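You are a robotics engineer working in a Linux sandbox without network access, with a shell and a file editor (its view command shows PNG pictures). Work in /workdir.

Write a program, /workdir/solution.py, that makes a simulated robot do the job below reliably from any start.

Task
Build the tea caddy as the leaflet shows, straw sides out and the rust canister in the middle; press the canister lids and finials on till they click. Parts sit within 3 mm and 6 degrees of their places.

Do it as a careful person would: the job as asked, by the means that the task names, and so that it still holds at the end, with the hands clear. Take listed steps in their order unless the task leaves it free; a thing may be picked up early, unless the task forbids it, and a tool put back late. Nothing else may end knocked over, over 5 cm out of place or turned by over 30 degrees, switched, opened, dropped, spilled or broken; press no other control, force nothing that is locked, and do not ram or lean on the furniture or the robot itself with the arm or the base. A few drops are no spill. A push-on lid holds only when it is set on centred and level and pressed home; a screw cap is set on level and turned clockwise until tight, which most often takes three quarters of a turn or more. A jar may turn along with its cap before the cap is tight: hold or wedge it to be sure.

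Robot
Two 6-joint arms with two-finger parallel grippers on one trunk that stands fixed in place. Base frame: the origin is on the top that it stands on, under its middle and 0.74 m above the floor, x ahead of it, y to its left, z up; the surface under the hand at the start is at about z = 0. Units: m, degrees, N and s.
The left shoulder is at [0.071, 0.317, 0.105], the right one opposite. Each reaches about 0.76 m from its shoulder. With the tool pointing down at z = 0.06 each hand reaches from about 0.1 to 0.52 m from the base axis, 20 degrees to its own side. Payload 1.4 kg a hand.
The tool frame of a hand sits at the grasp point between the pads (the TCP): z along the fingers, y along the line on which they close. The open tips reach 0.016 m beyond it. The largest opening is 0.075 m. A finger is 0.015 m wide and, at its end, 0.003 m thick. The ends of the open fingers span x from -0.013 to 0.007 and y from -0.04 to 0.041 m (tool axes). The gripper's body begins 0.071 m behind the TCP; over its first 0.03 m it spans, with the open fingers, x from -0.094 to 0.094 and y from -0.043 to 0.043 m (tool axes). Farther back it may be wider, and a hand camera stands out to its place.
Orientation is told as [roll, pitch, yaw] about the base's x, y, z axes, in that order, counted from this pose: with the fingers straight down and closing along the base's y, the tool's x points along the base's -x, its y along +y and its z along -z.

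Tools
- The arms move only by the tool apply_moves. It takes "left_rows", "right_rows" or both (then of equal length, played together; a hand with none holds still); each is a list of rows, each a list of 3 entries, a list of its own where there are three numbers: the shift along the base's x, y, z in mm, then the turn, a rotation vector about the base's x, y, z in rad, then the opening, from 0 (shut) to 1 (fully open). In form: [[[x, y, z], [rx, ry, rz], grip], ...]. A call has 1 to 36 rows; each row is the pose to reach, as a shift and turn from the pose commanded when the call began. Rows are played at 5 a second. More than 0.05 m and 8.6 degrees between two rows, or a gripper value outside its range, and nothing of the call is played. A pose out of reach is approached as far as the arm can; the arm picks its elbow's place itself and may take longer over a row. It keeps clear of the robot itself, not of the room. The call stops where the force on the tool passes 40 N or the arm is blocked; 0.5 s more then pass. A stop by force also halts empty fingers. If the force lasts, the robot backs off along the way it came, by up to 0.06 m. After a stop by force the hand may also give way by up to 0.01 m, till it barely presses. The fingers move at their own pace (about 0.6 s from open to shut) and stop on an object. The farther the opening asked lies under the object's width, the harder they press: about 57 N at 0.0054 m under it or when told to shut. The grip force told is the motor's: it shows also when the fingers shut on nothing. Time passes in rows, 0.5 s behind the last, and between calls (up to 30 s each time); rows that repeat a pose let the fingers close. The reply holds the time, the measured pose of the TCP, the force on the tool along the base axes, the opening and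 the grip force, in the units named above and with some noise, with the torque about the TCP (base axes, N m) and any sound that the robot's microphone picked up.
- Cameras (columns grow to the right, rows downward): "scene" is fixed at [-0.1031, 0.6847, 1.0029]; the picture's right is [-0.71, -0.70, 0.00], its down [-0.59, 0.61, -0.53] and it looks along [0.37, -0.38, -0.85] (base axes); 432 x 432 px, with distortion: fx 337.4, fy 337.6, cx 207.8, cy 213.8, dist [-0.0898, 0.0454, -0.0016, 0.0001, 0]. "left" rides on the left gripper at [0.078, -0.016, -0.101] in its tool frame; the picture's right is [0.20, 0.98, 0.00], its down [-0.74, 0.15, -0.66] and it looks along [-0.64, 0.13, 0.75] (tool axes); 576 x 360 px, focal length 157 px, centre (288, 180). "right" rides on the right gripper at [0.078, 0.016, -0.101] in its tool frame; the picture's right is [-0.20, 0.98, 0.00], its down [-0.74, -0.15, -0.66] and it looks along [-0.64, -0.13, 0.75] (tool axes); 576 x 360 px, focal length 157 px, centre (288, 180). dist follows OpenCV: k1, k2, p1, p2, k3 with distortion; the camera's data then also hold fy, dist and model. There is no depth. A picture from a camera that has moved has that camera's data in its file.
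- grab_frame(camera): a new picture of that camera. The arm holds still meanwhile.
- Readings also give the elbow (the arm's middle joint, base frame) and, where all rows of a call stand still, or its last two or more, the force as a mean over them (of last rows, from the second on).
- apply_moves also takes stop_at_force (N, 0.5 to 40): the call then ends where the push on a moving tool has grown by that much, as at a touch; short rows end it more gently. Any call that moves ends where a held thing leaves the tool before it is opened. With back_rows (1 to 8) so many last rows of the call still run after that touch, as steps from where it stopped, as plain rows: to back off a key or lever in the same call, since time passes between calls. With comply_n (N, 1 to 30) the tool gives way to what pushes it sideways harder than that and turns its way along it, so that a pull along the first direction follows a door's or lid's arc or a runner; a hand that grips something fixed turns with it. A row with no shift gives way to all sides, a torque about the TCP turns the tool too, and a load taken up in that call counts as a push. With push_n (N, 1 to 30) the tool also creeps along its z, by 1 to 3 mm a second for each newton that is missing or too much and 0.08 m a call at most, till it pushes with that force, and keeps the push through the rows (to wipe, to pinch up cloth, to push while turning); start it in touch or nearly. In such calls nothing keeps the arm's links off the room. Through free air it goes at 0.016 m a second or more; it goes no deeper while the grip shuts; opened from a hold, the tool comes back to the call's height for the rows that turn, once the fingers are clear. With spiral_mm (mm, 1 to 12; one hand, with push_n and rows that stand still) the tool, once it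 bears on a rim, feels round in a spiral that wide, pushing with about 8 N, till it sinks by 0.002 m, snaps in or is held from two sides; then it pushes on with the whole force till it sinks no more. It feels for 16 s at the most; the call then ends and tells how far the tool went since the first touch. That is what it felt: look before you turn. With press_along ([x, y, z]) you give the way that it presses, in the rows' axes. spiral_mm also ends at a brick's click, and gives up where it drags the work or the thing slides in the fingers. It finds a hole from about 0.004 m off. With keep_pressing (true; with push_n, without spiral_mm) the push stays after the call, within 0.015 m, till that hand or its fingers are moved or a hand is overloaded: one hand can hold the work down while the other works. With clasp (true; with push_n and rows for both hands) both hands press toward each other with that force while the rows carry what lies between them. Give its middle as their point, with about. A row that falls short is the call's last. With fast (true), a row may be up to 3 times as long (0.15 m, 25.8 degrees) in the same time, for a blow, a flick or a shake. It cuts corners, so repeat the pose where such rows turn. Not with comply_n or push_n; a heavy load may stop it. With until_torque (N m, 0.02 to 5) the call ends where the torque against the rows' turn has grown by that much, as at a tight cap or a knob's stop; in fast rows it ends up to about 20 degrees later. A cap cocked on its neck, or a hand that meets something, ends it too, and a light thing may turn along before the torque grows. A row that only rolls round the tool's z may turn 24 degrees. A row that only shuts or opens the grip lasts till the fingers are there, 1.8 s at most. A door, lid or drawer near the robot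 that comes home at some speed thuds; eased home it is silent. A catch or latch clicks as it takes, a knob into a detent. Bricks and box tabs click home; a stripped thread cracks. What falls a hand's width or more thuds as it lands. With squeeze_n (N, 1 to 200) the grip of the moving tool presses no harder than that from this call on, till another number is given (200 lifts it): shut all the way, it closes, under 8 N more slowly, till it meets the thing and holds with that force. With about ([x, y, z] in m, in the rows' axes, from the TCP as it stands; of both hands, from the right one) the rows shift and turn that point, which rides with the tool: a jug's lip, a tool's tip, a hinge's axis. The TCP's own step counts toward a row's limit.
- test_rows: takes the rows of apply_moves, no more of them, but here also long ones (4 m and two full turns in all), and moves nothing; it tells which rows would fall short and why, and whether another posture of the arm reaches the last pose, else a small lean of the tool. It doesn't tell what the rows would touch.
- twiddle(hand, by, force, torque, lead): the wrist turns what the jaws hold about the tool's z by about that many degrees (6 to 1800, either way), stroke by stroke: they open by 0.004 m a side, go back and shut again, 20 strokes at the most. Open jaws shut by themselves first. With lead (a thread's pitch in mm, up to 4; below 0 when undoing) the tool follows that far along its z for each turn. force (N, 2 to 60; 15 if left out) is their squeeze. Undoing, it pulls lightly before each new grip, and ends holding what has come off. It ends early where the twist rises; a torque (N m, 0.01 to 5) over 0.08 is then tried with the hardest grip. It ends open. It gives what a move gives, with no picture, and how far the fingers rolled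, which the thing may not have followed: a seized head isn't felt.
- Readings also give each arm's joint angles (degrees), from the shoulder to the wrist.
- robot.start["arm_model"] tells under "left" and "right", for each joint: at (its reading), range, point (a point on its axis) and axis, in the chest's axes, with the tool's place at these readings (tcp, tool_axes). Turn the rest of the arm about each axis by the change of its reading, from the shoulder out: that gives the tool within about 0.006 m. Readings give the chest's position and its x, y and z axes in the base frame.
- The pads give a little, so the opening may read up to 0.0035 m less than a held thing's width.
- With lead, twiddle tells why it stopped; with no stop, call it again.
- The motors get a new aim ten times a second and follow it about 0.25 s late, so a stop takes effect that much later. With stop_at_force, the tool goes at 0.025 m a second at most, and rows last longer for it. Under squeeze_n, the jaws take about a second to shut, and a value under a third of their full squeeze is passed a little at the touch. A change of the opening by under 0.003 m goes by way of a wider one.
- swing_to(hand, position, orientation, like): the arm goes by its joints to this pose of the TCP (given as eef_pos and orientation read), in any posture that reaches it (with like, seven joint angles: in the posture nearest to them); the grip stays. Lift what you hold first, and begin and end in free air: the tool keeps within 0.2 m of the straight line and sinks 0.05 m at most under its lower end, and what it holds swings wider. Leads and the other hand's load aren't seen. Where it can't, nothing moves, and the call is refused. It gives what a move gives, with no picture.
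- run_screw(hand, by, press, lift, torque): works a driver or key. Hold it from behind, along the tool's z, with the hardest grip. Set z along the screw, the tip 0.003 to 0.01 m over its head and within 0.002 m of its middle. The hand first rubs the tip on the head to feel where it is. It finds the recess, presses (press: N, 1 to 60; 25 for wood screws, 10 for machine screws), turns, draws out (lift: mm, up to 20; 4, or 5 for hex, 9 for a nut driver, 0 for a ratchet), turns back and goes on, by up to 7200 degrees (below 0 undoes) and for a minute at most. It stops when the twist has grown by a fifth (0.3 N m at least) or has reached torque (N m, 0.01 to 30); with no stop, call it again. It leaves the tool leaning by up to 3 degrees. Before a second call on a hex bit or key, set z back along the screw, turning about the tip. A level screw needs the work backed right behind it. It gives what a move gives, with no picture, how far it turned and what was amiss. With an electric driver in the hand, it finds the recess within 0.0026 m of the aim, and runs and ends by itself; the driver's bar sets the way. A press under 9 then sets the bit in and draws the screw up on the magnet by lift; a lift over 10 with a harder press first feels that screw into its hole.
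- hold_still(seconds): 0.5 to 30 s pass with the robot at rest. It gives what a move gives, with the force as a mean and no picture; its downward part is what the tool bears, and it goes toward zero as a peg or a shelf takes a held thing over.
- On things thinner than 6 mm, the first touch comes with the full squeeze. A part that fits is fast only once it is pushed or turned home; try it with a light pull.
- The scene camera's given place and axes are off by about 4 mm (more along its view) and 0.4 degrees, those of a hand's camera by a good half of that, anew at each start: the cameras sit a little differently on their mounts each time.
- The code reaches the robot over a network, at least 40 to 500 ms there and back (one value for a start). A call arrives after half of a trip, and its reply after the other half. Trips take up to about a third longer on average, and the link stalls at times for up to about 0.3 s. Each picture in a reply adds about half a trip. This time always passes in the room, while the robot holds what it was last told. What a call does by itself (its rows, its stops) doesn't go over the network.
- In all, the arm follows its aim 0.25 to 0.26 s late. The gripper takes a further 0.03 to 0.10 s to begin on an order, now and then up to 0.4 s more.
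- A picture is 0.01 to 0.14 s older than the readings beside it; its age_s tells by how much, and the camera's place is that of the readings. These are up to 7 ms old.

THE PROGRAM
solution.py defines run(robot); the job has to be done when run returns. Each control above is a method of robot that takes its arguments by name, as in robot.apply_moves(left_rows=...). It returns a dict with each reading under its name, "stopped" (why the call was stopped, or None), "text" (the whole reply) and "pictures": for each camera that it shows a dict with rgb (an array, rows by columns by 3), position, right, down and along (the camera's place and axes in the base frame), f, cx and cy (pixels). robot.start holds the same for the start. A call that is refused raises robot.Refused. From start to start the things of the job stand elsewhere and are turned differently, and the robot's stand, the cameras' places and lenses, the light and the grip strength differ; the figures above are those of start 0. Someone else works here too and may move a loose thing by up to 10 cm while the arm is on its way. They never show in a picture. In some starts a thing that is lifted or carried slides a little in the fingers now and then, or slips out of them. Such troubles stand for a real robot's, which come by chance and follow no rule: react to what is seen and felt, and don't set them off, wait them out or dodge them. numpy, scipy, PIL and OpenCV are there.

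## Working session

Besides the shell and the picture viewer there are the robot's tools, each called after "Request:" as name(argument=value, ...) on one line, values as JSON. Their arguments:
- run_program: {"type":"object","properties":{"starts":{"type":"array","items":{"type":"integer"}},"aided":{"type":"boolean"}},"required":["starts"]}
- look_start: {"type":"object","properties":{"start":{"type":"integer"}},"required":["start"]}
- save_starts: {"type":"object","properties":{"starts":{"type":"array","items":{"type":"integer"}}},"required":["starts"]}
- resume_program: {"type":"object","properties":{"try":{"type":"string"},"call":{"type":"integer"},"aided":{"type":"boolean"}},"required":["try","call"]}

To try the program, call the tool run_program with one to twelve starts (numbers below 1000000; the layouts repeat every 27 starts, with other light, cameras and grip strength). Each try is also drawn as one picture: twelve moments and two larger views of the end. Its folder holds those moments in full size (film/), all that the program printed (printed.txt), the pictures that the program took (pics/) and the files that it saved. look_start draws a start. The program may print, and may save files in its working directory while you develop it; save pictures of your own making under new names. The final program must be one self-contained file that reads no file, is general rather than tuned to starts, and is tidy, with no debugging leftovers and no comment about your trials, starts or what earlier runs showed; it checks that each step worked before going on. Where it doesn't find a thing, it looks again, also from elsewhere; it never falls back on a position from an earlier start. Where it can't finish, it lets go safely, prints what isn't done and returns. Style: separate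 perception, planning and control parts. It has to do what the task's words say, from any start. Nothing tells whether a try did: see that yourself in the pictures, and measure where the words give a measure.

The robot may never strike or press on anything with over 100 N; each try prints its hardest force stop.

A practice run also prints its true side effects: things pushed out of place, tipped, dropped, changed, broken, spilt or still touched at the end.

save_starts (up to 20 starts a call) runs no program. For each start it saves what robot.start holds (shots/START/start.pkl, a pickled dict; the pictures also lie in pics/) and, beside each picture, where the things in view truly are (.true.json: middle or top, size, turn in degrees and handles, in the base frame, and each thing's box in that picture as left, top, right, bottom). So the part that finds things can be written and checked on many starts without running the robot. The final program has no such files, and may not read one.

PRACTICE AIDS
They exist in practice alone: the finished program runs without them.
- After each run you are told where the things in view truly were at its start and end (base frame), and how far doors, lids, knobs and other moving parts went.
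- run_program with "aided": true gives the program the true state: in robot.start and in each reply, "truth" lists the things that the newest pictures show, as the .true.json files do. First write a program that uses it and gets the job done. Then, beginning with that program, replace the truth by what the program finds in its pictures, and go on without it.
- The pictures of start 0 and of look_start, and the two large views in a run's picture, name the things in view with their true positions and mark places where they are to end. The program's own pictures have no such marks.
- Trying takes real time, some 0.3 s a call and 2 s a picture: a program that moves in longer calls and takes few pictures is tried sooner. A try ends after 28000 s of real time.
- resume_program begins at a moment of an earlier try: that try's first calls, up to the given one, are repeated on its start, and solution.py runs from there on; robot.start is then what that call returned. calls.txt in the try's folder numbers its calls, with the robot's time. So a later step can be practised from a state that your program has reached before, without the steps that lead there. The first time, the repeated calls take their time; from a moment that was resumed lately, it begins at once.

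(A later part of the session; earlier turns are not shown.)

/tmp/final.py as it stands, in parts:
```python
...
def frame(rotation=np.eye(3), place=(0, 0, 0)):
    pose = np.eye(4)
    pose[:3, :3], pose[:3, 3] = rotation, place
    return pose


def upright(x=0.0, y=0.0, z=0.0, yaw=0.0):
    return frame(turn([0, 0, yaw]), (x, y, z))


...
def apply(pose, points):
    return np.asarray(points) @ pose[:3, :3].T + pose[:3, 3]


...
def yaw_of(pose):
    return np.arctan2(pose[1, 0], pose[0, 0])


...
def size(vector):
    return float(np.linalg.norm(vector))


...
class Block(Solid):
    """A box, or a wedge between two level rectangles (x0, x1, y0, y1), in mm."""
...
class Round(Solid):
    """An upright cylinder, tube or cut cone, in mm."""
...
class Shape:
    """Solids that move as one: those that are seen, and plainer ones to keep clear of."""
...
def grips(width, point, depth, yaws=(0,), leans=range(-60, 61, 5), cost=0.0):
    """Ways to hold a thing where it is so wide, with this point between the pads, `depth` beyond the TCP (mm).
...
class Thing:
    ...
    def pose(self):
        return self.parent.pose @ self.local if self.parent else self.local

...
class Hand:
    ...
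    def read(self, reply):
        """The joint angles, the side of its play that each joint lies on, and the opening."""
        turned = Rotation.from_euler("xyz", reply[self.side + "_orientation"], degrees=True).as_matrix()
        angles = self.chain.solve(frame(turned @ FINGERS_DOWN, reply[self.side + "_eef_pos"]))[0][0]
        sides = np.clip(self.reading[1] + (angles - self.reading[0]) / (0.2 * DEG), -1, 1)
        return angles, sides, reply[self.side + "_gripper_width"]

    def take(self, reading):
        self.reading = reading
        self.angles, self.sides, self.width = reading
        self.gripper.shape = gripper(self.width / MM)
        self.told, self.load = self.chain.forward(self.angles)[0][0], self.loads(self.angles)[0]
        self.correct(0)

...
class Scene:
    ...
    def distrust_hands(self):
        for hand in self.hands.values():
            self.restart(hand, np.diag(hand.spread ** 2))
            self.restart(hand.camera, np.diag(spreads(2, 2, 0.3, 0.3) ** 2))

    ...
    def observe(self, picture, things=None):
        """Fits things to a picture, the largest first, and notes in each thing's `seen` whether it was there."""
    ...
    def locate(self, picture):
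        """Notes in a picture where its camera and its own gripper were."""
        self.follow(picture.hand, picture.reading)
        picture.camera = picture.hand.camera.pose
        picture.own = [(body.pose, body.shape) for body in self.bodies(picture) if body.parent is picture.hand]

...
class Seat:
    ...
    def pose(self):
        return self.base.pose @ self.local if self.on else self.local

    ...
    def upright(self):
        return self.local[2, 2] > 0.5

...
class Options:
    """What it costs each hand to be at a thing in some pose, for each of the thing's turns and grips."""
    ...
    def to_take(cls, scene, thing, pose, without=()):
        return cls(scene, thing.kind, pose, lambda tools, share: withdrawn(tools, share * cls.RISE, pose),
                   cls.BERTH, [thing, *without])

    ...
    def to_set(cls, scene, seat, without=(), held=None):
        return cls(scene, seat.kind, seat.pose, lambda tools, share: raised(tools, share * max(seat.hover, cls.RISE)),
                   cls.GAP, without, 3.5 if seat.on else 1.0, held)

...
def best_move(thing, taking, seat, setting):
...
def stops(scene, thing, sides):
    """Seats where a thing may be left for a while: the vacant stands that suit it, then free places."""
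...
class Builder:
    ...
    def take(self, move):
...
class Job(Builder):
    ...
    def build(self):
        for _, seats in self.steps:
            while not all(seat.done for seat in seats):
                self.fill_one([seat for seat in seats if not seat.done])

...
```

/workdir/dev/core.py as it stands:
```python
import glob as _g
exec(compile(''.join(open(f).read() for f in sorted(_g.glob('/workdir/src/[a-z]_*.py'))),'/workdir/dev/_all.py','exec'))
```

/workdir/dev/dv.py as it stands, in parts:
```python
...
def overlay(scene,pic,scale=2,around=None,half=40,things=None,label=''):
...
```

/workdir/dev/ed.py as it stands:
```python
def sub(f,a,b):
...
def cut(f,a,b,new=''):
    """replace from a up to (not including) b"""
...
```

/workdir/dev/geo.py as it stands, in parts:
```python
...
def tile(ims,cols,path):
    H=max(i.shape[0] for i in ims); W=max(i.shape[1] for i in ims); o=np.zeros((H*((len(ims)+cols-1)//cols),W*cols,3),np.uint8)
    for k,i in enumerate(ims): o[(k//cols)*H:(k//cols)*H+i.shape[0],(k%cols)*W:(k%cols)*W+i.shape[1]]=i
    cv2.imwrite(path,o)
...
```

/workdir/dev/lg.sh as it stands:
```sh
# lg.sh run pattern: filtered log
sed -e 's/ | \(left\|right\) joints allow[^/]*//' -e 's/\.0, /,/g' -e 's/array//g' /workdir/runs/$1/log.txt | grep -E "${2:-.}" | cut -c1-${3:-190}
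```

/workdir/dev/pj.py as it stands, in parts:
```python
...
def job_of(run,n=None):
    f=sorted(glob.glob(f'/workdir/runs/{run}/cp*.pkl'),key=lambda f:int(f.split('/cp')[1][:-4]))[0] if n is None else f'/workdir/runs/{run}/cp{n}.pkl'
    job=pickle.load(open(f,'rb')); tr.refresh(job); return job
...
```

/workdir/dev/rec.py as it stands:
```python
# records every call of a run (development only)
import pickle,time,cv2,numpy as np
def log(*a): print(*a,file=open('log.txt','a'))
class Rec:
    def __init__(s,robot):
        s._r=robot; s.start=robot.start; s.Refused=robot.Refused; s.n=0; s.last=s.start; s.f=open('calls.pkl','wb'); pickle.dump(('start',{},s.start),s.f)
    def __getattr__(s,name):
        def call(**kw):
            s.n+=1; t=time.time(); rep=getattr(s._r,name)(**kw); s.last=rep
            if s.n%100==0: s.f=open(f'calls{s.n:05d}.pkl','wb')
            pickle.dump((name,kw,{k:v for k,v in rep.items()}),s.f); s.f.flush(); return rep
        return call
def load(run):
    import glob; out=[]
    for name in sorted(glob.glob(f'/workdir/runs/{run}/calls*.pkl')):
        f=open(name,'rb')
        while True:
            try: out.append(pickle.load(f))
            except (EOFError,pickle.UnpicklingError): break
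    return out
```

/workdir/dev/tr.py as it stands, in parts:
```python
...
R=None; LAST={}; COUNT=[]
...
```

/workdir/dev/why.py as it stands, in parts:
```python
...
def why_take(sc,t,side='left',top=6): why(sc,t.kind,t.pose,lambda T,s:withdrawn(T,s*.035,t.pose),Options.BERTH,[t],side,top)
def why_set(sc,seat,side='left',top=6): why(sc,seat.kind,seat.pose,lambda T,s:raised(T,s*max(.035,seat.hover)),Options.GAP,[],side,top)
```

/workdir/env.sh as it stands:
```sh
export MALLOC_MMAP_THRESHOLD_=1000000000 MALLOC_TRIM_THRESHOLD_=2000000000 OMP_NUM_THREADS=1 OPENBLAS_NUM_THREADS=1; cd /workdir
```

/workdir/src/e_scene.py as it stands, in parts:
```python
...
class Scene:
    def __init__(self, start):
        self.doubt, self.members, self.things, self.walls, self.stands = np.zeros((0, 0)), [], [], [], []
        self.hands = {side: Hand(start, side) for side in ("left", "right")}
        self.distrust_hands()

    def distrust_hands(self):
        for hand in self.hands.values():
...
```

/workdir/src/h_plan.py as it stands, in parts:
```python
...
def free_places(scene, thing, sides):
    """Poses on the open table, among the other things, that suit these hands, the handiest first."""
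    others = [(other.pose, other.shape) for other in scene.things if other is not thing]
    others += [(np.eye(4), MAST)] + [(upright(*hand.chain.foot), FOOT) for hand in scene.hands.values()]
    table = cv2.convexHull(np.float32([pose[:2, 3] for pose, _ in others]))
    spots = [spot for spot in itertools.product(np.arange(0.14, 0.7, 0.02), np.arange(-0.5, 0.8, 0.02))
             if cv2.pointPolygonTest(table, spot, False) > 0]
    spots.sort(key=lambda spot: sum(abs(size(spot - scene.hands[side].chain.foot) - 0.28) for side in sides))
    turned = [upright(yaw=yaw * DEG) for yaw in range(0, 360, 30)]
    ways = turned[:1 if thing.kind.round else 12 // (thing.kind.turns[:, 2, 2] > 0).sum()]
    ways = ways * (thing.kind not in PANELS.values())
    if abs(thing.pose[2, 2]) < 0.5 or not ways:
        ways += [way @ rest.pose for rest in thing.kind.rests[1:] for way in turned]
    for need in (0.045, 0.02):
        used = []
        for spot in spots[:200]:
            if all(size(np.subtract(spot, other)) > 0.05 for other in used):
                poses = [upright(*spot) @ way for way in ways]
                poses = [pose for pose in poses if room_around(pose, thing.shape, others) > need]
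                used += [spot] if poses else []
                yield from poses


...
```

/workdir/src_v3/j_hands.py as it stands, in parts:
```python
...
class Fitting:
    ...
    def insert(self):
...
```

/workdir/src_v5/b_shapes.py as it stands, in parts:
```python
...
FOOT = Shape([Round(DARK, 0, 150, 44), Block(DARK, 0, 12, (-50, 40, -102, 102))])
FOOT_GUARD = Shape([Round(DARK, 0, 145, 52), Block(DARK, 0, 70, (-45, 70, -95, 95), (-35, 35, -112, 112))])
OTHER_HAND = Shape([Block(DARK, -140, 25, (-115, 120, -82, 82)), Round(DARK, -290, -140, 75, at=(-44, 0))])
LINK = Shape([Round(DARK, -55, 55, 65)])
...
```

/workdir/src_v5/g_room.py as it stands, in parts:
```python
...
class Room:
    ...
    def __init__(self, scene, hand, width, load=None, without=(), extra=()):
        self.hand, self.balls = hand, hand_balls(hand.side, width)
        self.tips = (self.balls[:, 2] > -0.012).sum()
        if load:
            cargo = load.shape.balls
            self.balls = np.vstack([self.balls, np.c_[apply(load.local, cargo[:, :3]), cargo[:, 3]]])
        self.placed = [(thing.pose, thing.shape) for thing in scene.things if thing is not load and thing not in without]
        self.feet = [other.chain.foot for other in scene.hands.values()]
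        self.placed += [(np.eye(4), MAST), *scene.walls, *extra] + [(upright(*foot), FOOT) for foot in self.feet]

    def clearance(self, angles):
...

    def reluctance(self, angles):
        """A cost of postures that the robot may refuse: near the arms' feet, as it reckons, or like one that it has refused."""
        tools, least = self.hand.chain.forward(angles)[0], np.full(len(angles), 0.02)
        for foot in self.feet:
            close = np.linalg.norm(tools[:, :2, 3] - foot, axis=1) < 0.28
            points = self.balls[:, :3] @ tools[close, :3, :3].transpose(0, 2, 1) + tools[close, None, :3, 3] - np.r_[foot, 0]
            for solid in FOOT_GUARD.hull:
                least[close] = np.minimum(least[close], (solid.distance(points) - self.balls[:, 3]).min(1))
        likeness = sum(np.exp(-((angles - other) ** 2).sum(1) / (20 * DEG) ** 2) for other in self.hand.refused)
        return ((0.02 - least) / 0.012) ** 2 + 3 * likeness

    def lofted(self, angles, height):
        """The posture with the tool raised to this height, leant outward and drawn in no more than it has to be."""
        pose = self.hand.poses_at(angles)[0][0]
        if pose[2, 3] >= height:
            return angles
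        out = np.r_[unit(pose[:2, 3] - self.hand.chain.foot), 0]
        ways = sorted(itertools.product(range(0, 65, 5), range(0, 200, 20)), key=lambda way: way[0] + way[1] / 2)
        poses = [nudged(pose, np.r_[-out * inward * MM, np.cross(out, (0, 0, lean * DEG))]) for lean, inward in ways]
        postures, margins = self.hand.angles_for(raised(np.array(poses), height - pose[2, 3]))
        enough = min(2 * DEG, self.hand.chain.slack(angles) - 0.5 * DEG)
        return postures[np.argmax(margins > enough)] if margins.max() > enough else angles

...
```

```bash
. /workdir/env.sh; cd /workdir/dev; cat > t23.py <<'EOF'
from why import *
job=job_of('027_start32',798); sc=job.scene
print({s:len(h.refused) for s,h in sc.hands.items()})
seat=[s for s in job.steps[6][1] if not s.done][0]; used=[s.part for _,A in job.steps for s in A]
t=[t for t in sc.things if t.kind is seat.kind and t not in used][0]
print(t.pose[:3,3]*1000,seat.pose[:3,3]*1000)
tk=Options.to_take(sc,t,t.pose); st=Options.to_set(sc,seat)
for side in tk.costs:
    print(side); 
    for nm,O in (('take',tk),('set',st)):
        c=O.costs[side].min(0); print(nm,[(int(i),int(np.degrees(np.arctan2(t.kind.grips[i][0,2],-t.kind.grips[i][2,2]))),int(t.kind.grips[i][1,1]),round(c[i])) for i in np.flatnonzero(np.isfinite(c))])
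why_take(sc,t); why_set(sc,seat); why_set(sc,seat,'right')
for stop in itertools.islice(stops(sc,t,['left']),20):
    a=Options.to_set(sc,stop,[t]); b=Options.to_take(sc,t,stop.pose)
    print(stop.pose[:3,3]*1000,round(yaw_of(stop.pose)/DEG),stop.upright,'%.0f %.0f'%(best_move(t,tk,stop,a).cost,best_move(t,b,seat,st).cost))
EOF
python t23.py
```

```text
{'left': 69, 'right': 0}
[319.3 394.2   4.8] [237.2 164.5  18.0]
left
take [(18, -29, 1, 7), (19, -35, 1, 13), (20, -40, 1, 21), (21, -45, 1, 25), (30, -35, -1, 3), (31, -29, -1, 1), (32, -25, -1, 1), (33, -20, -1, 1), (34, -14, -1, 0), (35, -10, -1, 0), (36, -5, -1, 0), (37, 0, -1, 0), (38, 5, -1, 0), (39, 10, -1, 0), (40, 14, -1, 1), (41, 20, -1, 2), (69, -35, 1, 7), (70, -40, 1, 8), (71, -45, 1, 30), (81, -29, -1, 7), (82, -25, -1, 1), (83, -20, -1, 1), (84, -14, -1, 1), (85, -10, -1, 0), (86, -5, -1, 0), (87, 0, -1, 0), (88, 5, -1, 0), (89, 10, -1, 0), (90, 14, -1, 1), (91, 20, -1, 1), (92, 25, -1, 3)]
set [(0, 59, 1, 24), (1, 55, 1, 21), (2, 50, 1, 16), (3, 45, 1, 10), (4, 40, 1, 7), (5, 35, 1, 5), (6, 29, 1, 4), (7, 25, 1, 3), (8, 20, 1, 3), (9, 14, 1, 3), (10, 10, 1, 3), (11, 5, 1, 2), (12, 0, 1, 2), (13, -5, 1, 2), (14, -10, 1, 7), (51, 55, 1, 27), (52, 50, 1, 18), (53, 45, 1, 14), (54, 40, 1, 9), (55, 35, 1, 6), (56, 29, 1, 5), (57, 25, 1, 4), (58, 20, 1, 3), (59, 14, 1, 3), (60, 10, 1, 3), (61, 5, 1, 3), (62, 0, 1, 3), (63, -5, 1, 2), (64, -10, 1, 3), (65, -14, 1, 10)]
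right
take []
set []
turn 0 grip 33 lean 20 slack 31.9 clear 28.5 [-17.0  -3.0 121.0  48.0 105.0  42.0] [-17.0  -5.0 115.0  56.0 105.0  42.0] rack
turn 0 grip 34 lean 15 slack 28.4 clear 28.6 [-19.0  -0.0 118.0  52.0 101.0  41.0] [-19.0  -1.0 111.0  60.0 101.0  41.0] rack
turn 0 grip 32 lean 25 slack 35.3 clear 28.0 [-14.0  -6.0 125.0  44.0 109.0  44.0] [-14.0  -8.0 118.0  53.0 109.0  44.0] long panel
turn 0 grip 35 lean 10 slack 24.8 clear 28.9 [-21.0   3.0 114.0  55.0  97.0  39.0] [-21.0   2.0 108.0  63.0  97.0  39.0] rack
turn 0 grip 36 lean 5 slack 21.2 clear 29.1 [-23.0   7.0 111.0  59.0  94.0  38.0] [-23.0   6.0 104.0  67.0  94.0  38.0] rack
turn 0 grip 37 lean 0 slack 17.5 clear 29.5 [-25.0  11.0 107.0  63.0  91.0  36.0] [-25.0   9.0 101.0  70.0  91.0  36.0] rack
turn 0 grip 9 lean 15 slack 19.1 clear 19.0 [ 37.0 -13.0 126.0  54.0  96.0  22.0] [ 37.0 -13.0 111.0  69.0  95.0  22.0] canister lid
turn 0 grip 8 lean 20 slack 22.9 clear 19.0 [ 39.0 -17.0 129.0  50.0  98.0  23.0] [ 38.0 -17.0 115.0  65.0  98.0  23.0] canister lid
turn 0 grip 7 lean 25 slack 26.6 clear 19.0 [ 41.0 -22.0 133.0  46.0 101.0  24.0] [ 40.0 -22.0 118.0  61.0 101.0  24.0] canister lid
turn 0 grip 6 lean 30 slack 30.2 clear 19.0 [ 43.0 -26.0 137.0  43.0 104.0  25.0] [ 42.0 -26.0 122.0  58.0 104.0  25.0] canister lid
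turn 0 grip 5 lean 35 slack 33.6 clear 19.0 [ 45.0 -30.0 141.0  39.0 107.0  26.0] [ 45.0 -30.0 126.0  54.0 107.0  26.0] canister lid
turn 0 grip 4 lean 40 slack 29.8 clear 19.0 [ 48.0 -35.0 145.0  36.0 111.0  27.0] [ 48.0 -34.0 129.0  51.0 111.0  27.0] canister lid
turn 0 grip 97 lean 50 slack -60.0 clear -17.3 [ 87.0  66.0  38.0  86.0 136.0 -73.0] [ 87.0  70.0  13.0 105.0 136.0 -73.0] foot
turn 0 grip 98 lean 55 slack -60.0 clear -23.5 [ 88.0  69.0  35.0  88.0 141.0 -70.0] [ 87.0  72.0  13.0 106.0 141.0 -70.0] post
turn 0 grip 96 lean 45 slack -60.2 clear -17.8 [ 86.0  63.0  39.0  84.0 132.0 -75.0] [ 86.0  69.0  13.0 104.0 132.0 -75.0] post
turn 0 grip 95 lean 40 slack -60.6 clear -17.3 [ 85.0  61.0  40.0  83.0 127.0 -77.0] [ 85.0  67.0  13.0 103.0 127.0 -77.0] post
turn 0 grip 99 lean 60 slack -61.0 clear -24.0 [ 88.0  72.0  30.0  93.0 146.0 -66.0] [ 88.0  74.0  13.0 109.0 146.0 -67.0] post
turn 0 grip 94 lean 35 slack -61.1 clear -13.3 [ 84.0  60.0  40.0  82.0 122.0 -79.0] [ 84.0  66.0  13.0 103.0 122.0 -79.0] short panel
[213.1 450.3   4.7] -118 True 1 inf
[213.1 450.3   4.7] 62 True inf 4
[248.5 431.6   4.8] -118 True 0 inf
[248.5 431.6   4.8] 62 True inf 2
[283.8 412.8   4.9] -118 True 0 inf
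[283.8 412.8   4.9] 62 True inf 2
[319.1 394.1   5.0] -118 True 0 inf
[319.1 394.1   5.0] 62 True inf 2
[354.5 374.8   2.5] 60 False inf inf
[405.5 345.3   2.5] -120 False inf inf
[405.5 345.3   2.5] 60 False inf inf
[354.5 374.8   2.5] -120 False inf inf
```

```bash
. /workdir/env.sh; cd /workdir; bash dev/lg.sh 027_start45 | sed -n 1,75p | cut -c1-170; cat dev/pv.py; python dev/pv.py 027_start45 59 61 71 73
```

```text
20 skip view no clear way for the right arm
24 found 23
== checkpoint 24 t=55 cpu=36 real=108
move ('left', 'post', ([593,390, -0.0]), 'to', ([320,340,  0.0]), 'relay', 'cost 12.2 lean 25')
28 above     err [0.0 0.0 0.0 0.0 0.0 0.0] F [2 0 1] w 38.1 seen True 0.90/0.77/4/n156 miss rack
30 take      err [-2.7 -0.8 -2.9 -0.0  0.6 -0.5] F [-9 -2 -3] w 38.1 seen True 0.86/0.71/6/n192 miss rack
34 take0     err [-2.5 -1.7  2.8  0.0  0.2 -0.3] F [-1 -1  0] w 38.1 seen True 0.75/0.58/1/n212 miss rack
40 gripped   err [ 0.5  0.0 -1.7 -0.1  0.2  0.0] F [1 0 0] w 23.4
43 lifted    err [0.0 0.0 0.0 0.0 0.0 0.0] F [4 1 0] w 23.4 seen True 0.75/0.59/5/n165 Sin [15.9 -0.4 38.6] sd [0.6 0.5 0.4] pl None miss rack
46 above     err [0.0 0.0 0.0 0.0 0.0 0.0] F [1 0 2] w 23.4 seen True 0.76/0.58/0/n156 in [15.9 -0.4 38.7] sd [0.6 0.2 0.4] pl True
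50 press 0   err [-0.1 -0.7 -0.0 -0.2  0.1  0.0] F [0 0 0] w 23.4
51 seated    err [ 0.6 -1.0 -0.2 -0.1  0.1 -0.1] F [0 0 0] w 23.4 seen True 0.67/0.43/0/n168 in [15.9 -0.4 38.7] sd [0.5 0.2 0.3] pl True miss long panel
52 opened    err [0.0 0.0 0.0 0.0 0.0 0.0] F [-1  0 -1] w 31.2
54 left      err [0.0 0.0 0.0 0.0 0.0 0.0] F [ 1  1 -1] w 31.2 seen True 0.98/0.82/0/n169 miss long panel
54 off seat [ 0.5 -1.0 -0.2  0.2 -0.3  0.4]
== checkpoint 54 t=129 cpu=52 real=194
move ('left', 'teal canister', ([721,447,  0.0]), 'to', ([320,440,  0.0]), 'relay', 'cost 12.0 lean 50')
57 above     err [0.0 0.0 0.0 0.0 0.0 0.0] F [-4  0 -1] w 54.4 seen True 0.90/0.84/2/n150
59 take      err [-0.3  1.2  0.2  0.2 -0.1  0.0] F [-7 -1 -1] w 54.4 seen True 0.83/0.69/1/n170
61 shifted? teal canister False
61 shifted? teal canister False
61 bare 0.014 best -0.12
61 TROUBLE the teal canister is not where it was
68 found again teal canister at [719.2 446.5   0.4] from [721.5 446.7]
== checkpoint 68 t=160 cpu=61 real=225
move ('left', 'teal canister', ([720,447,  0.0]), 'to', ([320,440,  0.0]), 'relay', 'cost 11.8 lean 50')
71 above     err [0.0 0.0 0.0 0.0 0.0 0.0] F [-3 -1 -1] w 54.4 seen True 0.89/0.83/1/n149
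73 shifted? teal canister False
73 shifted? teal canister False
73 bare 0.466 best -0.02
73 TROUBLE the teal canister is not where it was
80 found again teal canister at [712.7 353.3   0.4] from [720.6 447.0]
== checkpoint 80 t=184 cpu=68 real=251
move ('left', 'teal canister', ([714,353,  0.0]), 'to', ([320,440,  0.0]), 'relay', 'cost 9.4 lean 50')
83 above     err [0.0 0.0 0.0 0.0 0.0 0.0] F [-3  0 -1] w 54.4 seen True 0.82/0.77/3/n146
85 take      err [-2.4 -0.6 -3.3  0.1  0.2  0.0] F [11  1  1] w 54.4 seen True 0.74/0.73/4/n140
88 take0     err [-0.8  1.2  6.4  0.1 -0.8 -0.1] F [-4  0  0] w 54.4 seen True 0.79/0.61/2/n115 miss golden canister
92 gripped   err [ 0.7 -0.1  0.9 -0.3  0.3  0.0] F [-3 -1  0] w 39.6
95 lifted    err [0.0 0.0 0.0 0.0 0.0 0.0] F [ 4  0 -1] w 39.6 seen True 0.75/0.60/1/n124 Sin [21.2  0.2 22.4] sd [0.6 0.5 0.3] pl None
97 above     err [0.0 0.0 0.0 0.0 0.0 0.0] F [1 0 0] w 39.1 seen True 0.66/0.79/0/n155 Sin [21.1  0.2 22.6] sd [0.6 0.4 0.3] pl None
101 press 0   err [ 1.8  2.1  1.1  0.4 -0.2 -0.1] F [1 0 1] w 39.1
102 seated    err [ 2.7  1.2  1.4  0.6 -0.5  0.1] F [1 0 1] w 39.1 seen True 0.66/0.75/1/n80 Sin [20.8  0.2 22.9] sd [0.6 0.5 0.6] pl None
103 opened    err [0.0 0.0 0.0 0.0 0.0 0.0] F [-1  0  1] w 47.9
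105 left      err [0.0 0.0 0.0 0.0 0.0 0.0] F [ 0  0 -2] w 47.9 seen True 0.83/0.77/7/n149 miss post
105 off seat [ 3.4  1.2 -0.3 -0.2  0.9  0.1]
== checkpoint 105 t=221 cpu=77 real=294
move ('left', 'teal canister', ([323,441,  0.0]), 'to', ([314,166, 18.0]), '', 'cost 0.0 lean 0')
108 above     err [0.0 0.0 0.0 0.0 0.0 0.0] F [ 0 -1  0] w 54.1 seen True 0.86/0.78/1/n117
110 take      err [0.9 1.3 1.0 0.0 0.0 0.4] F [0 2 0] w 54.1 seen True 0.79/0.67/1/n140
112 take0     err [-0.3  0.4  1.3 -0.0  0.1  0.0] F [4 1 1] w 54.1 seen True 0.66/0.51/0/n166
114 gripped   err [-0.7 -0.3 -0.2 -0.1  0.1 -0.1] F [ 0 -1  0] w 39.5
117 lifted    err [0.0 0.0 0.0 0.0 0.0 0.0] F [ 0  0 -1] w 39.5 seen True 0.74/0.50/2/n161 Sin [-1.6 -0.1 31.9] sd [0.5 0.3 0.6] pl None
119 above     err [0.0 0.0 0.0 0.0 0.0 0.0] F [-1  1 -1] w 39.5 seen True 0.72/0.68/1/n157 in [-1.5  0.0 32.0] sd [0.3 0.2 0.5] pl True
122 entry     err [-0.2 -0.1  0.1  0.0 -0.1 -0.1] F [ 0 -1  0] w 39.5 seen True 0.71/0.47/0/n164 in [-1.5  0.0 31.9] sd [0.3 0.2 0.5] pl True
122 entry2    err [-0.2 -0.1  1.1  0.0 -0.1 -0.1] F [ 0 -1  0] w 39.5 seen True 0.71/0.47/0/n164 in [-1.5  0.0 31.9] sd [0.3 0.2 0.5] pl True
123 down 2.9  err [ 0.3 -0.3 -3.0 -0.0 -0.2 -0.1] F [ 0 -1  3] w 39.5
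124 press 0   err [-0.1 -0.0  0.4 -0.0 -0.1 -0.1] F [ 0 -2 -1] w 39.5
125 seated    err [-0.1 -0.1  0.4 -0.0 -0.1 -0.1] F [ 0 -2 -1] w 39.5 seen True 0.76/0.61/0/n144 in [-1.4 -0.0 31.8] sd [0.3 0.2 0.4] pl True
126 opened    err [0.0 0.0 0.0 0.0 0.0 0.0] F [-1  0 -1] w 47.2
128 left      err [0.0 0.0 0.0 0.0 0.0 0.0] F [-1  0 -2] w 47.2 seen True 0.76/0.63/0/n120
128 off seat [-0.4 -0.1  0.3 -0.2 -0.3 -0.1]
== checkpoint 128 t=252 cpu=83 real=333
move ('left', 'rust canister', ([676,534,  1.0]), 'to', ([320,440,  0.0]), 'relay', 'cost 9.4 lean 50')
131 above     err [0.0 0.0 0.0 0.0 0.0 0.0] F [3 2 1] w 54.3 seen True 0.87/0.75/0/n158
133 take      err [-0.3  0.2  5.7  0.3 -0.6  0.1] F [-10  -4   0] w 54.3 seen True 0.74/0.63/4/n175
136 take0     err [-1.4 -0.1  0.9  0.2 -0.0 -0.3] F [-6 -2 -1] w 54.3 seen True 0.57/0.64/5/n154
139 gripped   err [ 1.0  0.7  0.8 -0.1  0.0  0.1] F [-12  -6   0] w 39.1
142 lifted    err [0.0 0.0 0.0 0.0 0.0 0.0] F [5 2 0] w 38.4 seen False 0.06/0.03/0/n155 Sin [22.0  0.0 22.1] sd [1.0 0.7 1.1] pl None miss rust canister
144 slipped? True
144 above     err [0.0 0.0 0.0 0.0 0.0 0.0] F [-1  0  0] w 38.4 seen True 0.76/0.70/17/n177 Sin [34.0  0.1 33.1] sd [0.6 0.4 0.3] pl None miss short panel
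146 above     err [0.0 0.0 0.0 0.0 0.0 0.0] F [ 0  0 -1] w 38.4 seen True 0.79/0.70/1/n172 in [33.8  0.2 33.6] sd [0.5 0.3 0.3] pl None
150 press 0   err [ 1.7  0.9  1.7  0.2 -0.5  0.1] F [2 0 1] w 38.4
151 seated    err [ 2.1  0.6  1.4  0.2 -0.4  0.2] F [2 0 1] w 38.4 seen True 0.75/0.69/0/n85 in [33.8  0.2 33.7] sd [0.7 0.5 0.4] pl None
152 opened    err [0.0 0.0 0.0 0.0 0.0 0.0] F [-1  1  0] w 47.0
154 left      err [0.0 0.0 0.0 0.0 0.0 0.0] F [ 0  0 -1] w 47.0 seen True 0.68/0.79/5/n183
# pv.py run n n ... : raw pictures of calls, and the hand's path
from dv import *
from rec import load
C=load(sys.argv[1]); off=int(open(f'/workdir/runs/{sys.argv[1]}/log.txt').readline().split('/cp')[1].split('.')[0]) if 'resuming' in open(f'/workdir/runs/{sys.argv[1]}/log.txt').readline() else 0
ims=[]
for n in map(int,sys.argv[2:]):
    im=[*C[n-off][2]['pictures'].values()][0]['rgb'][::-1,::-1,::-1]; im=np.ascontiguousarray(((im/255.)**.75*255).astype(np.uint8)); cv2.putText(im,str(n),(3,14),0,.5,(0,255,255),1); ims.append(im)
tile(ims,3,'/workdir/v/a.png')
```

View /workdir/v/a.png

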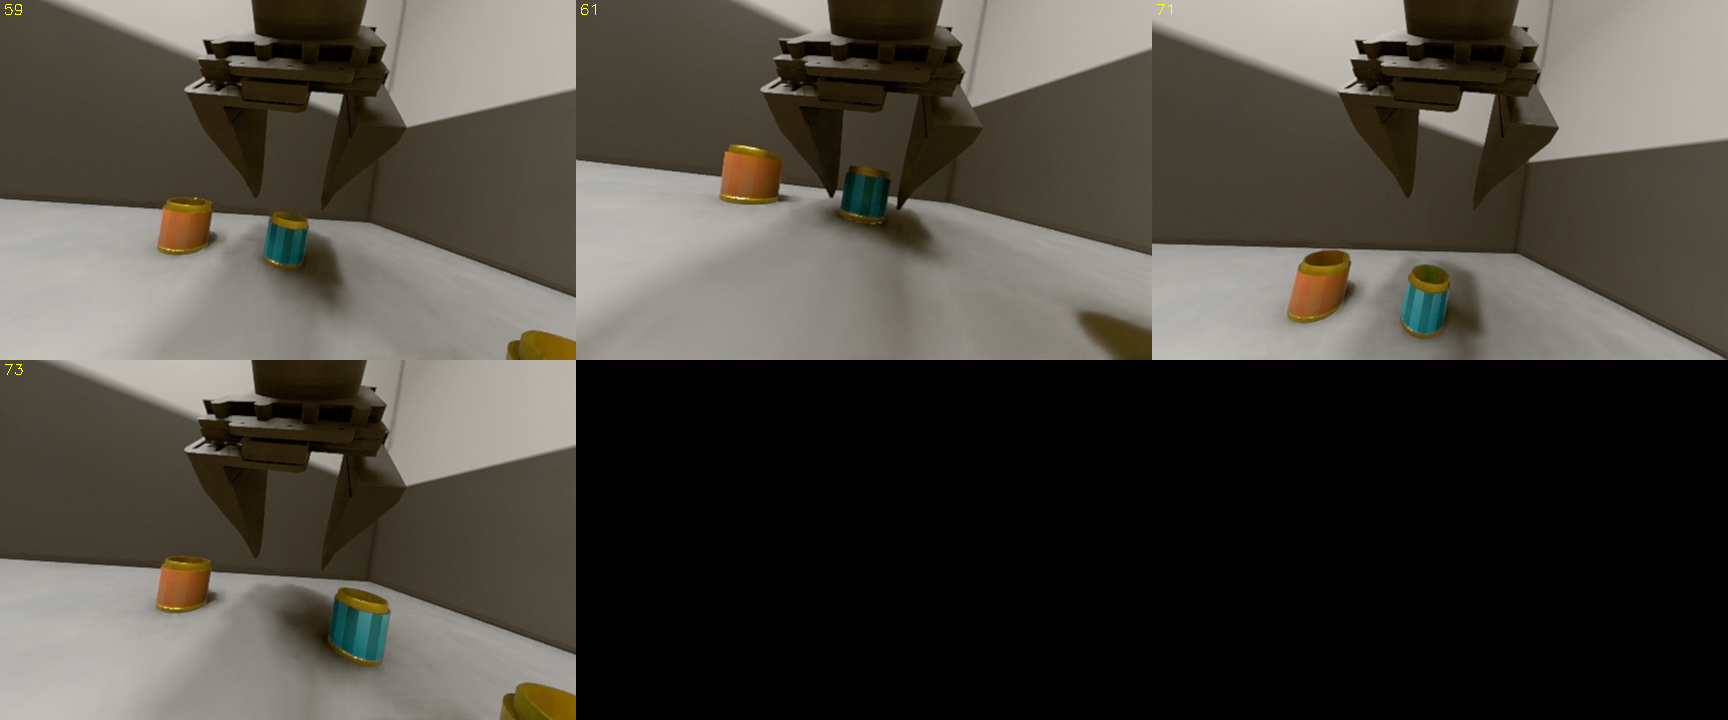

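```bash
. /workdir/env.sh; cd /workdir; cat dev/rp.py; cat dev/calls.py; python dev/calls.py 027_start45 57 62; cat dev/dv.py
```

```text
# replays the survey of a run through the present perception
from dv import *
import core,tr
from rec import load
class Replay:
    def __init__(s,run): s.C=load(run); s.start=s.C[0][2]; s.i=0; s.Refused=Exception
    def apply_moves(s,**kw):
        j=s.i
        while s.C[j+1][0]=='apply_moves': j+=1
        side='left' if 'left_rows' in kw else 'right'
        while j>0 and not(s.C[j][0]=='apply_moves' and side+'_rows' in s.C[j][1]): j-=1
        return s.C[j][2]
    def grab_frame(s,camera):
        s.i+=1
        while s.C[s.i][0]!='grab_frame': s.i+=1
        return s.C[s.i][2]
def surveyed(run):
    core.trace=lambda *a:None; R=Replay(run); R.n=0; tr.R=R; job=Job(R)
    def view_from(arm,posture):
        rep=R.apply_moves(**{arm.side+'_rows':0}); job.scene.follow(arm.hand,arm.hand.read(rep)); return [job.look(arm)]
    job.view_from=view_from; return job
if __name__=='__main__':
    so=Search.share_out
    def share_out(self,wanted):
        f=so(self,wanted); print(' '.join(f'{k.name[:8]}:{a:.2f}'+('(lying)' if p[2,2]<.9 else '') for (k,p),a in zip(f,getattr(self,'scores',[]))))
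        if len(f)<len(wanted): print('  REJ',[(round(s,2),k.name,(p[:2,3]*1000).round()) for s,k,p in sorted(self.tested,key=lambda c:-c[0])[:5]])
        return f
    Search.share_out=share_out
    for run in sys.argv[1:]:
        print(run); job=surveyed(run); job.survey(); pickle.dump((job.scene,job.pictures),open(f'/tmp/sv_{run}.pkl','wb'))
# calls.py run a b : one line for each call
from dv import *
from rec import load
np.set_printoptions(precision=0)
L=open(f'/workdir/runs/{sys.argv[1]}/log.txt').readline(); off=int(L.split('/cp')[1].split('.')[0]) if 'resuming' in L else 0
C=load(sys.argv[1])
for n in range(int(sys.argv[2]),int(sys.argv[3])+1):
    nm,kw,r=C[n-off]
    if nm!='apply_moves': print(n,'look',kw['camera']); continue
    s='left' if 'left_rows' in kw else 'right'; I=lambda v,k=1:np.round(np.array(v)*k).astype(int).tolist()
    print(n,s[0],len(kw[s+'_rows']),I(r[s+'_eef_pos'],1000),I(r[s+'_orientation']),'J',I(np.array(r[s+'_joint angles'])[JOINTS]),'F',I(r[s+'_force']),'w',round(r[s+'_gripper_width']*1000,1),(r['stopped'] or '')[:70],[l for l in r['text'].split('\n') if l.startswith('heard')] or '')
57 look left
58 l 3 [703, 431, 90] [-8, -54, 22] J [-12, 54, 48, 23, 90, 6] F [-7, -1, -1] w 54.4  
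59 look left
60 l 6 [726, 434, 52] [-8, -53, 22] J [-12, 66, 35, 26, 90, 6] F [-12, -2, -2] w 54.4  
61 look left
62 l 6 [725, 435, 178] [-13, -64, 26] J [-12, 55, 34, 27, 90, 6] F [-11, -2, -4] w 54.4  
# development helpers
import sys; sys.path.insert(0,'/workdir/dev')
from core import *
import pickle,time
np.set_printoptions(linewidth=220,suppress=True,precision=2)
def tile(ims,cols,path):
    H=max(i.shape[0] for i in ims); W=max(i.shape[1] for i in ims); o=np.zeros((H*((len(ims)+cols-1)//cols),W*cols,3),np.uint8)
    for k,i in enumerate(ims): o[(k//cols)*H:(k//cols)*H+i.shape[0],(k%cols)*W:(k%cols)*W+i.shape[1]]=i
    cv2.imwrite(path,o)
def overlay(scene,pic,scale=2,around=None,half=40,things=None,label=''):
    im=np.clip((pic.image[...,::-1]/255.)**0.7*255,0,255).astype(np.uint8)
    im=cv2.resize(im,None,fx=scale,fy=scale,interpolation=cv2.INTER_CUBIC); lens=inverse(pic.hand.camera.pose)
    for t in things or scene.bodies(pic):
        try: o=scene.outline(pic,t)
        except Exception as e: continue
        if not len(o): continue
        off,cl=o.match(lens@t.pose,1.5)
        for uv,c,f in zip(pic.project(apply(lens@t.pose,o.points)),cl,off):
            p=((uv+.5)*scale-.5).round().astype(int)
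            cv2.rectangle(im,tuple(p),tuple(p+(1 if scale>3 else 0)),(0,255,0) if c>0.15 and abs(f)<.9 else (255,0,255),-1)
    if around is not None:
        u,v=pic.project(apply(lens,around)).astype(int); u=np.clip(u,half,576-half); v=np.clip(v,half,360-half); im=im[(v-half)*scale:(v+half)*scale,(u-half)*scale:(u+half)*scale]
    im=np.ascontiguousarray(im[::-1,::-1]); cv2.putText(im,label,(3,14),0,.45,(0,255,255),1); return im
def fake_reply(e,side):
    return {side+'_orientation':Rotation.from_matrix(e['R']@FINGERS_DOWN).as_euler('xyz',degrees=True),side+'_eef_pos':e['p'],side+'_gripper_width':e['w']}
def truth_pose(t): return upright(*t['centre'][:2],t['foot_top_z'][0],t['yaw']*DEG)
```

```bash
. /workdir/env.sh; cd /workdir/dev; cat > again.py <<'EOF'
# replays a run from the checkpoint before call n, up to the picture of call n: job, arm, picture (not yet fitted)
from pj import *
from rec import load
class Stop(BaseException): pass
class Tape:
    Refused=KeyError
    def __init__(s,C,n,off): s.C,s.n,s.off=C,n,off
    def __getattr__(s,name):
        if name.startswith('__'): raise AttributeError(name)
        def call(**kw):
            s.n+=1; nm,_,rep=s.C[s.n-s.off]; assert nm==name,(s.n,nm,name); return rep
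        return call
def upto(run,n):
    L=open(f'/workdir/runs/{run}/log.txt').readline(); off=int(L.split('/cp')[1].split('.')[0]) if 'resuming' in L else 0
    k=max(m for m in (int(f.split('/cp')[1][:-4]) for f in glob.glob(f'/workdir/runs/{run}/cp*.pkl')) if m<n)
    job=job_of(run,k); R=tr.R=Tape(load(run),k,off); got=[]
    for a in job.arms.values(): a.robot=R
    look=Arm.look
    def hook(self):
        p=look(self)
        if R.n>=n: got.extend([self,p]); raise Stop
        return p
    Arm.look=hook
    try: job.build()
    except Stop: pass
    finally: Arm.look=look
    return job,*got
EOF
cat > t24.py <<'EOF'
from again import *
job,arm,p=upto('027_start45',61); sc=job.scene; sc.locate(p); t=[t for t in sc.things if t.kind is CANISTERS[0]][0]
print(p.grey,arm.hand.grey); a=overlay(sc,p,4,apply(t.pose,t.shape.centre),80)
sc.observe(p,[arm.hand.gripper]); sc.observe(p); print([(t.kind.name,t.seen,{k:round(float(v),2) for k,v in t.last.items()}) for t in sc.things if t.seen is not None])
tile([a,overlay(sc,p,4,apply(t.pose,t.shape.centre),80)],2,'/workdir/v/a.png')
EOF
python t24.py
```

```text
[0.3 0.3 0.3] [0.3 0.3 0.3]
[('teal canister', False, {'share': 0.0, 'contrast': -0.24, 'chi': 0.0, 'blur': 0.81, 'n': 152.0}), ('rust canister', False, {'share': 0.0, 'contrast': -0.09, 'chi': 0.0, 'blur': 0.9, 'n': 130.0})]
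```

View /workdir/v/a.png

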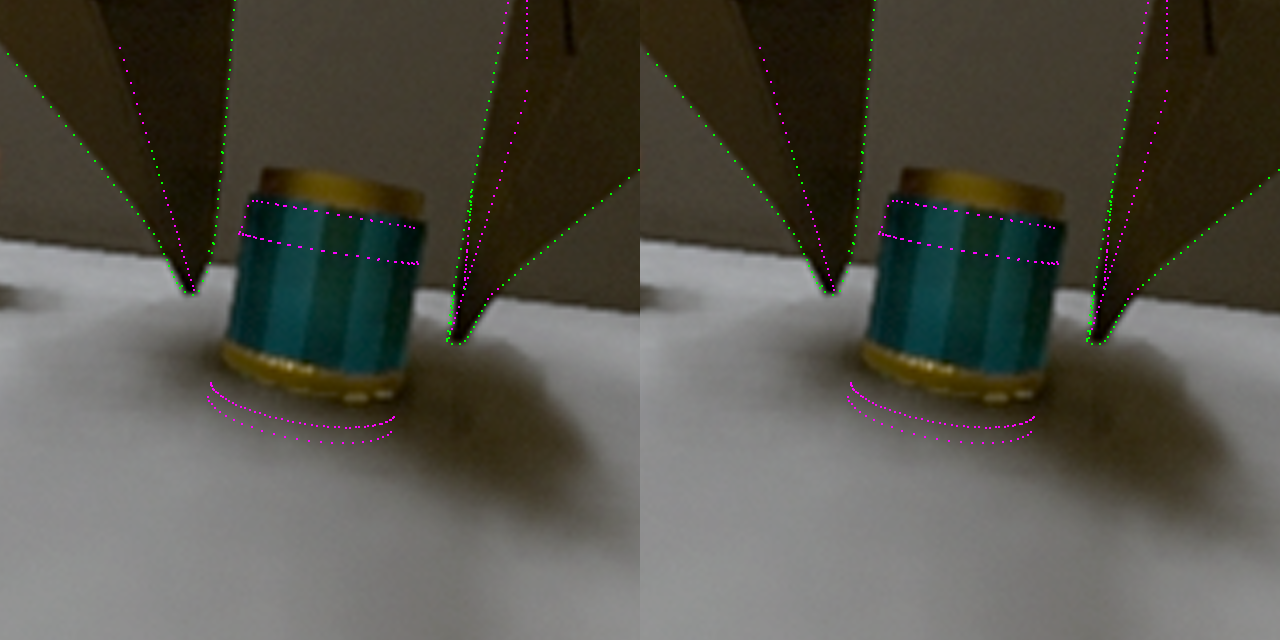

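```bash
. /workdir/env.sh; cd /workdir/dev; cat > t25.py <<'EOF'
from dv import *
from rec import load
import glob
for run in sys.argv[1:]:
    C=load(run); sc=Scene(C[0][2]); last={}; D=[]
    for n,(nm,kw,rep) in enumerate(C):
        if nm=='apply_moves':
            s='left' if 'left_rows' in kw else 'right'; h=sc.hands[s]; h.take(h.read(rep))
        if nm=='grab_frame':
            h=sc.hands[kw['camera']]; shot=rep['pictures'][h.side]
            lens=frame(Rotation.from_matrix(np.transpose([shot["right"], shot["down"], shot["along"]])).as_matrix(),shot["position"])
            g=gap(h.told@h.nominal[1],lens); D.append((n,size(g[:3])*1000,size(g[3:])/DEG,g[2]*1000))
    D=np.array(D); print(run,len(D),np.percentile(D[:,1],[50,90,99]),np.percentile(D[:,2],[50,90,99]),D[np.argsort(-D[:,1])[:4]].tolist().__repr__()[:0],[tuple(np.round(d,1).tolist()) for d in D[np.argsort(-D[:,1])[:4]]])
print([k for k in rep], [k for k in C[61][2]], C[61][2]['text'][:600])
EOF
python t25.py 027_start46 027_start32 027_start38 024_start44 027_start45
```

```text
027_start46 210 [0.55 0.94 1.42] [0.09 0.15 0.21]  [(26.0, 1.9, 0.1, -0.7), (22.0, 1.7, 0.1, -0.6), (124.0, 1.4, 0.1, 0.5), (235.0, 1.4, 0.1, 0.0)]
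027_start32 206 [0.79 1.45 2.42] [0.08 0.14 0.19]  [(26.0, 3.1, 0.1, -0.8), (22.0, 2.4, 0.1, -1.1), (180.0, 2.4, 0.1, 0.8), (471.0, 2.1, 0.1, 0.9)]
027_start38 252 [0.94 1.46 2.24] [0.08 0.15 0.32]  [(447.0, 2.6, 0.2, -0.8), (444.0, 2.4, 0.1, -0.6), (26.0, 2.3, 0.1, -0.9), (3.0, 2.2, 0.3, 0.6)]
024_start44 252 [0.79 1.58 2.22] [0.09 0.14 0.25]  [(22.0, 2.6, 0.2, -0.5), (857.0, 2.4, 0.2, -1.0), (9.0, 2.3, 0.1, -0.7), (26.0, 2.1, 0.1, 0.0)]
027_start45 224 [0.68 1.3  2.56] [0.06 0.11 0.25]  [(61.0, 3.3, 0.6, -3.2), (292.0, 2.7, 0.1, 0.4), (436.0, 2.6, 0.5, -2.2), (24.0, 2.5, 0.1, -0.6)]
['stopped', 'text', 'time', 'left_eef_pos', 'left_orientation', 'left_force', 'left_moment', 'left_gripper_width', 'left_finger_force', 'left_joint angles', 'left_elbow', 'right_eef_pos', 'right_orientation', 'right_force', 'right_moment', 'right_gripper_width', 'right_finger_force', 'right_joint angles', 'right_elbow', "left joints allow a turn about the tool's z of", 'chest position', 'chest axes', 'pictures'] ['stopped', 'text', 'taken', 'pictures'] taken
```

```bash
. /workdir/env.sh; cd /workdir; rm -rf src_v6; cp -r src src_v6; cat dev/ed.py; python - <<'EOF'
import sys; sys.path.insert(0,'dev')
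from ed import *
# --- the robot is asked about postures near its own body
sub('b_shapes','''FOOT_GUARD = Shape([Round(DARK, 0, 145, 52), Block(DARK, 0, 70, (-45, 70, -95, 95), (-35, 35, -112, 112))])
''','')
cut('g_room','    def reluctance(self, angles):','    def lofted(','''    def reluctance(self, angles):
        """A cost of postures like those where the arm has been held up before."""
        return 3 * sum(np.exp(-((angles - other) ** 2).sum(1) / (20 * DEG) ** 2) for other in self.hand.refused)

''')
sub('g_room','''        self.feet = [other.chain.foot for other in scene.hands.values()]
        self.placed += [(np.eye(4), MAST), *scene.walls, *extra] + [(upright(*foot), FOOT) for foot in self.feet]
''','''        self.placed += [*scene.trunk, *scene.walls, *extra]
''')
sub('e_scene','''        self.distrust_hands()

    def distrust''','''        self.trunk = [(np.eye(4), MAST)] + [(upright(*hand.chain.foot), FOOT) for hand in self.hands.values()]
        self.distrust_hands()

    def distrust''')
sub('h_plan','''    others += [(np.eye(4), MAST)] + [(upright(*hand.chain.foot), FOOT) for hand in scene.hands.values()]
''','''    others += scene.trunk
''')
EOF
grep -n "def cut" -A8 dev/ed.py; grep -n "reluctance" -B1 -A4 src/g_room.py
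```

```text
def sub(f,a,b):
    f='/workdir/'+(f if '.' in f else 'src/'+f+'.py'); s=open(f).read(); assert s.count(a)==1,(f,a,s.count(a)); open(f,'w').write(s.replace(a,b))
def cut(f,a,b,new=''):
    """replace from a up to (not including) b"""
    f='/workdir/'+(f if '.' in f else 'src/'+f+'.py'); s=open(f).read(); assert s.count(a)==1,(f,a,s.count(a)); i=s.index(a); j=s.index(b,i+1) if b else len(s); open(f,'w').write(s[:i]+new+s[j:])
3:def cut(f,a,b,new=''):
4-    """replace from a up to (not including) b"""
5-    f='/workdir/'+(f if '.' in f else 'src/'+f+'.py'); s=open(f).read(); assert s.count(a)==1,(f,a,s.count(a)); i=s.index(a); j=s.index(b,i+1) if b else len(s); open(f,'w').write(s[:i]+new+s[j:])
60-
61:    def reluctance(self, angles):
62-        """A cost of postures like those where the arm has been held up before."""
63-        return 3 * sum(np.exp(-((angles - other) ** 2).sum(1) / (20 * DEG) ** 2) for other in self.hand.refused)
64-
65-    def lofted(self, angles, height):
```

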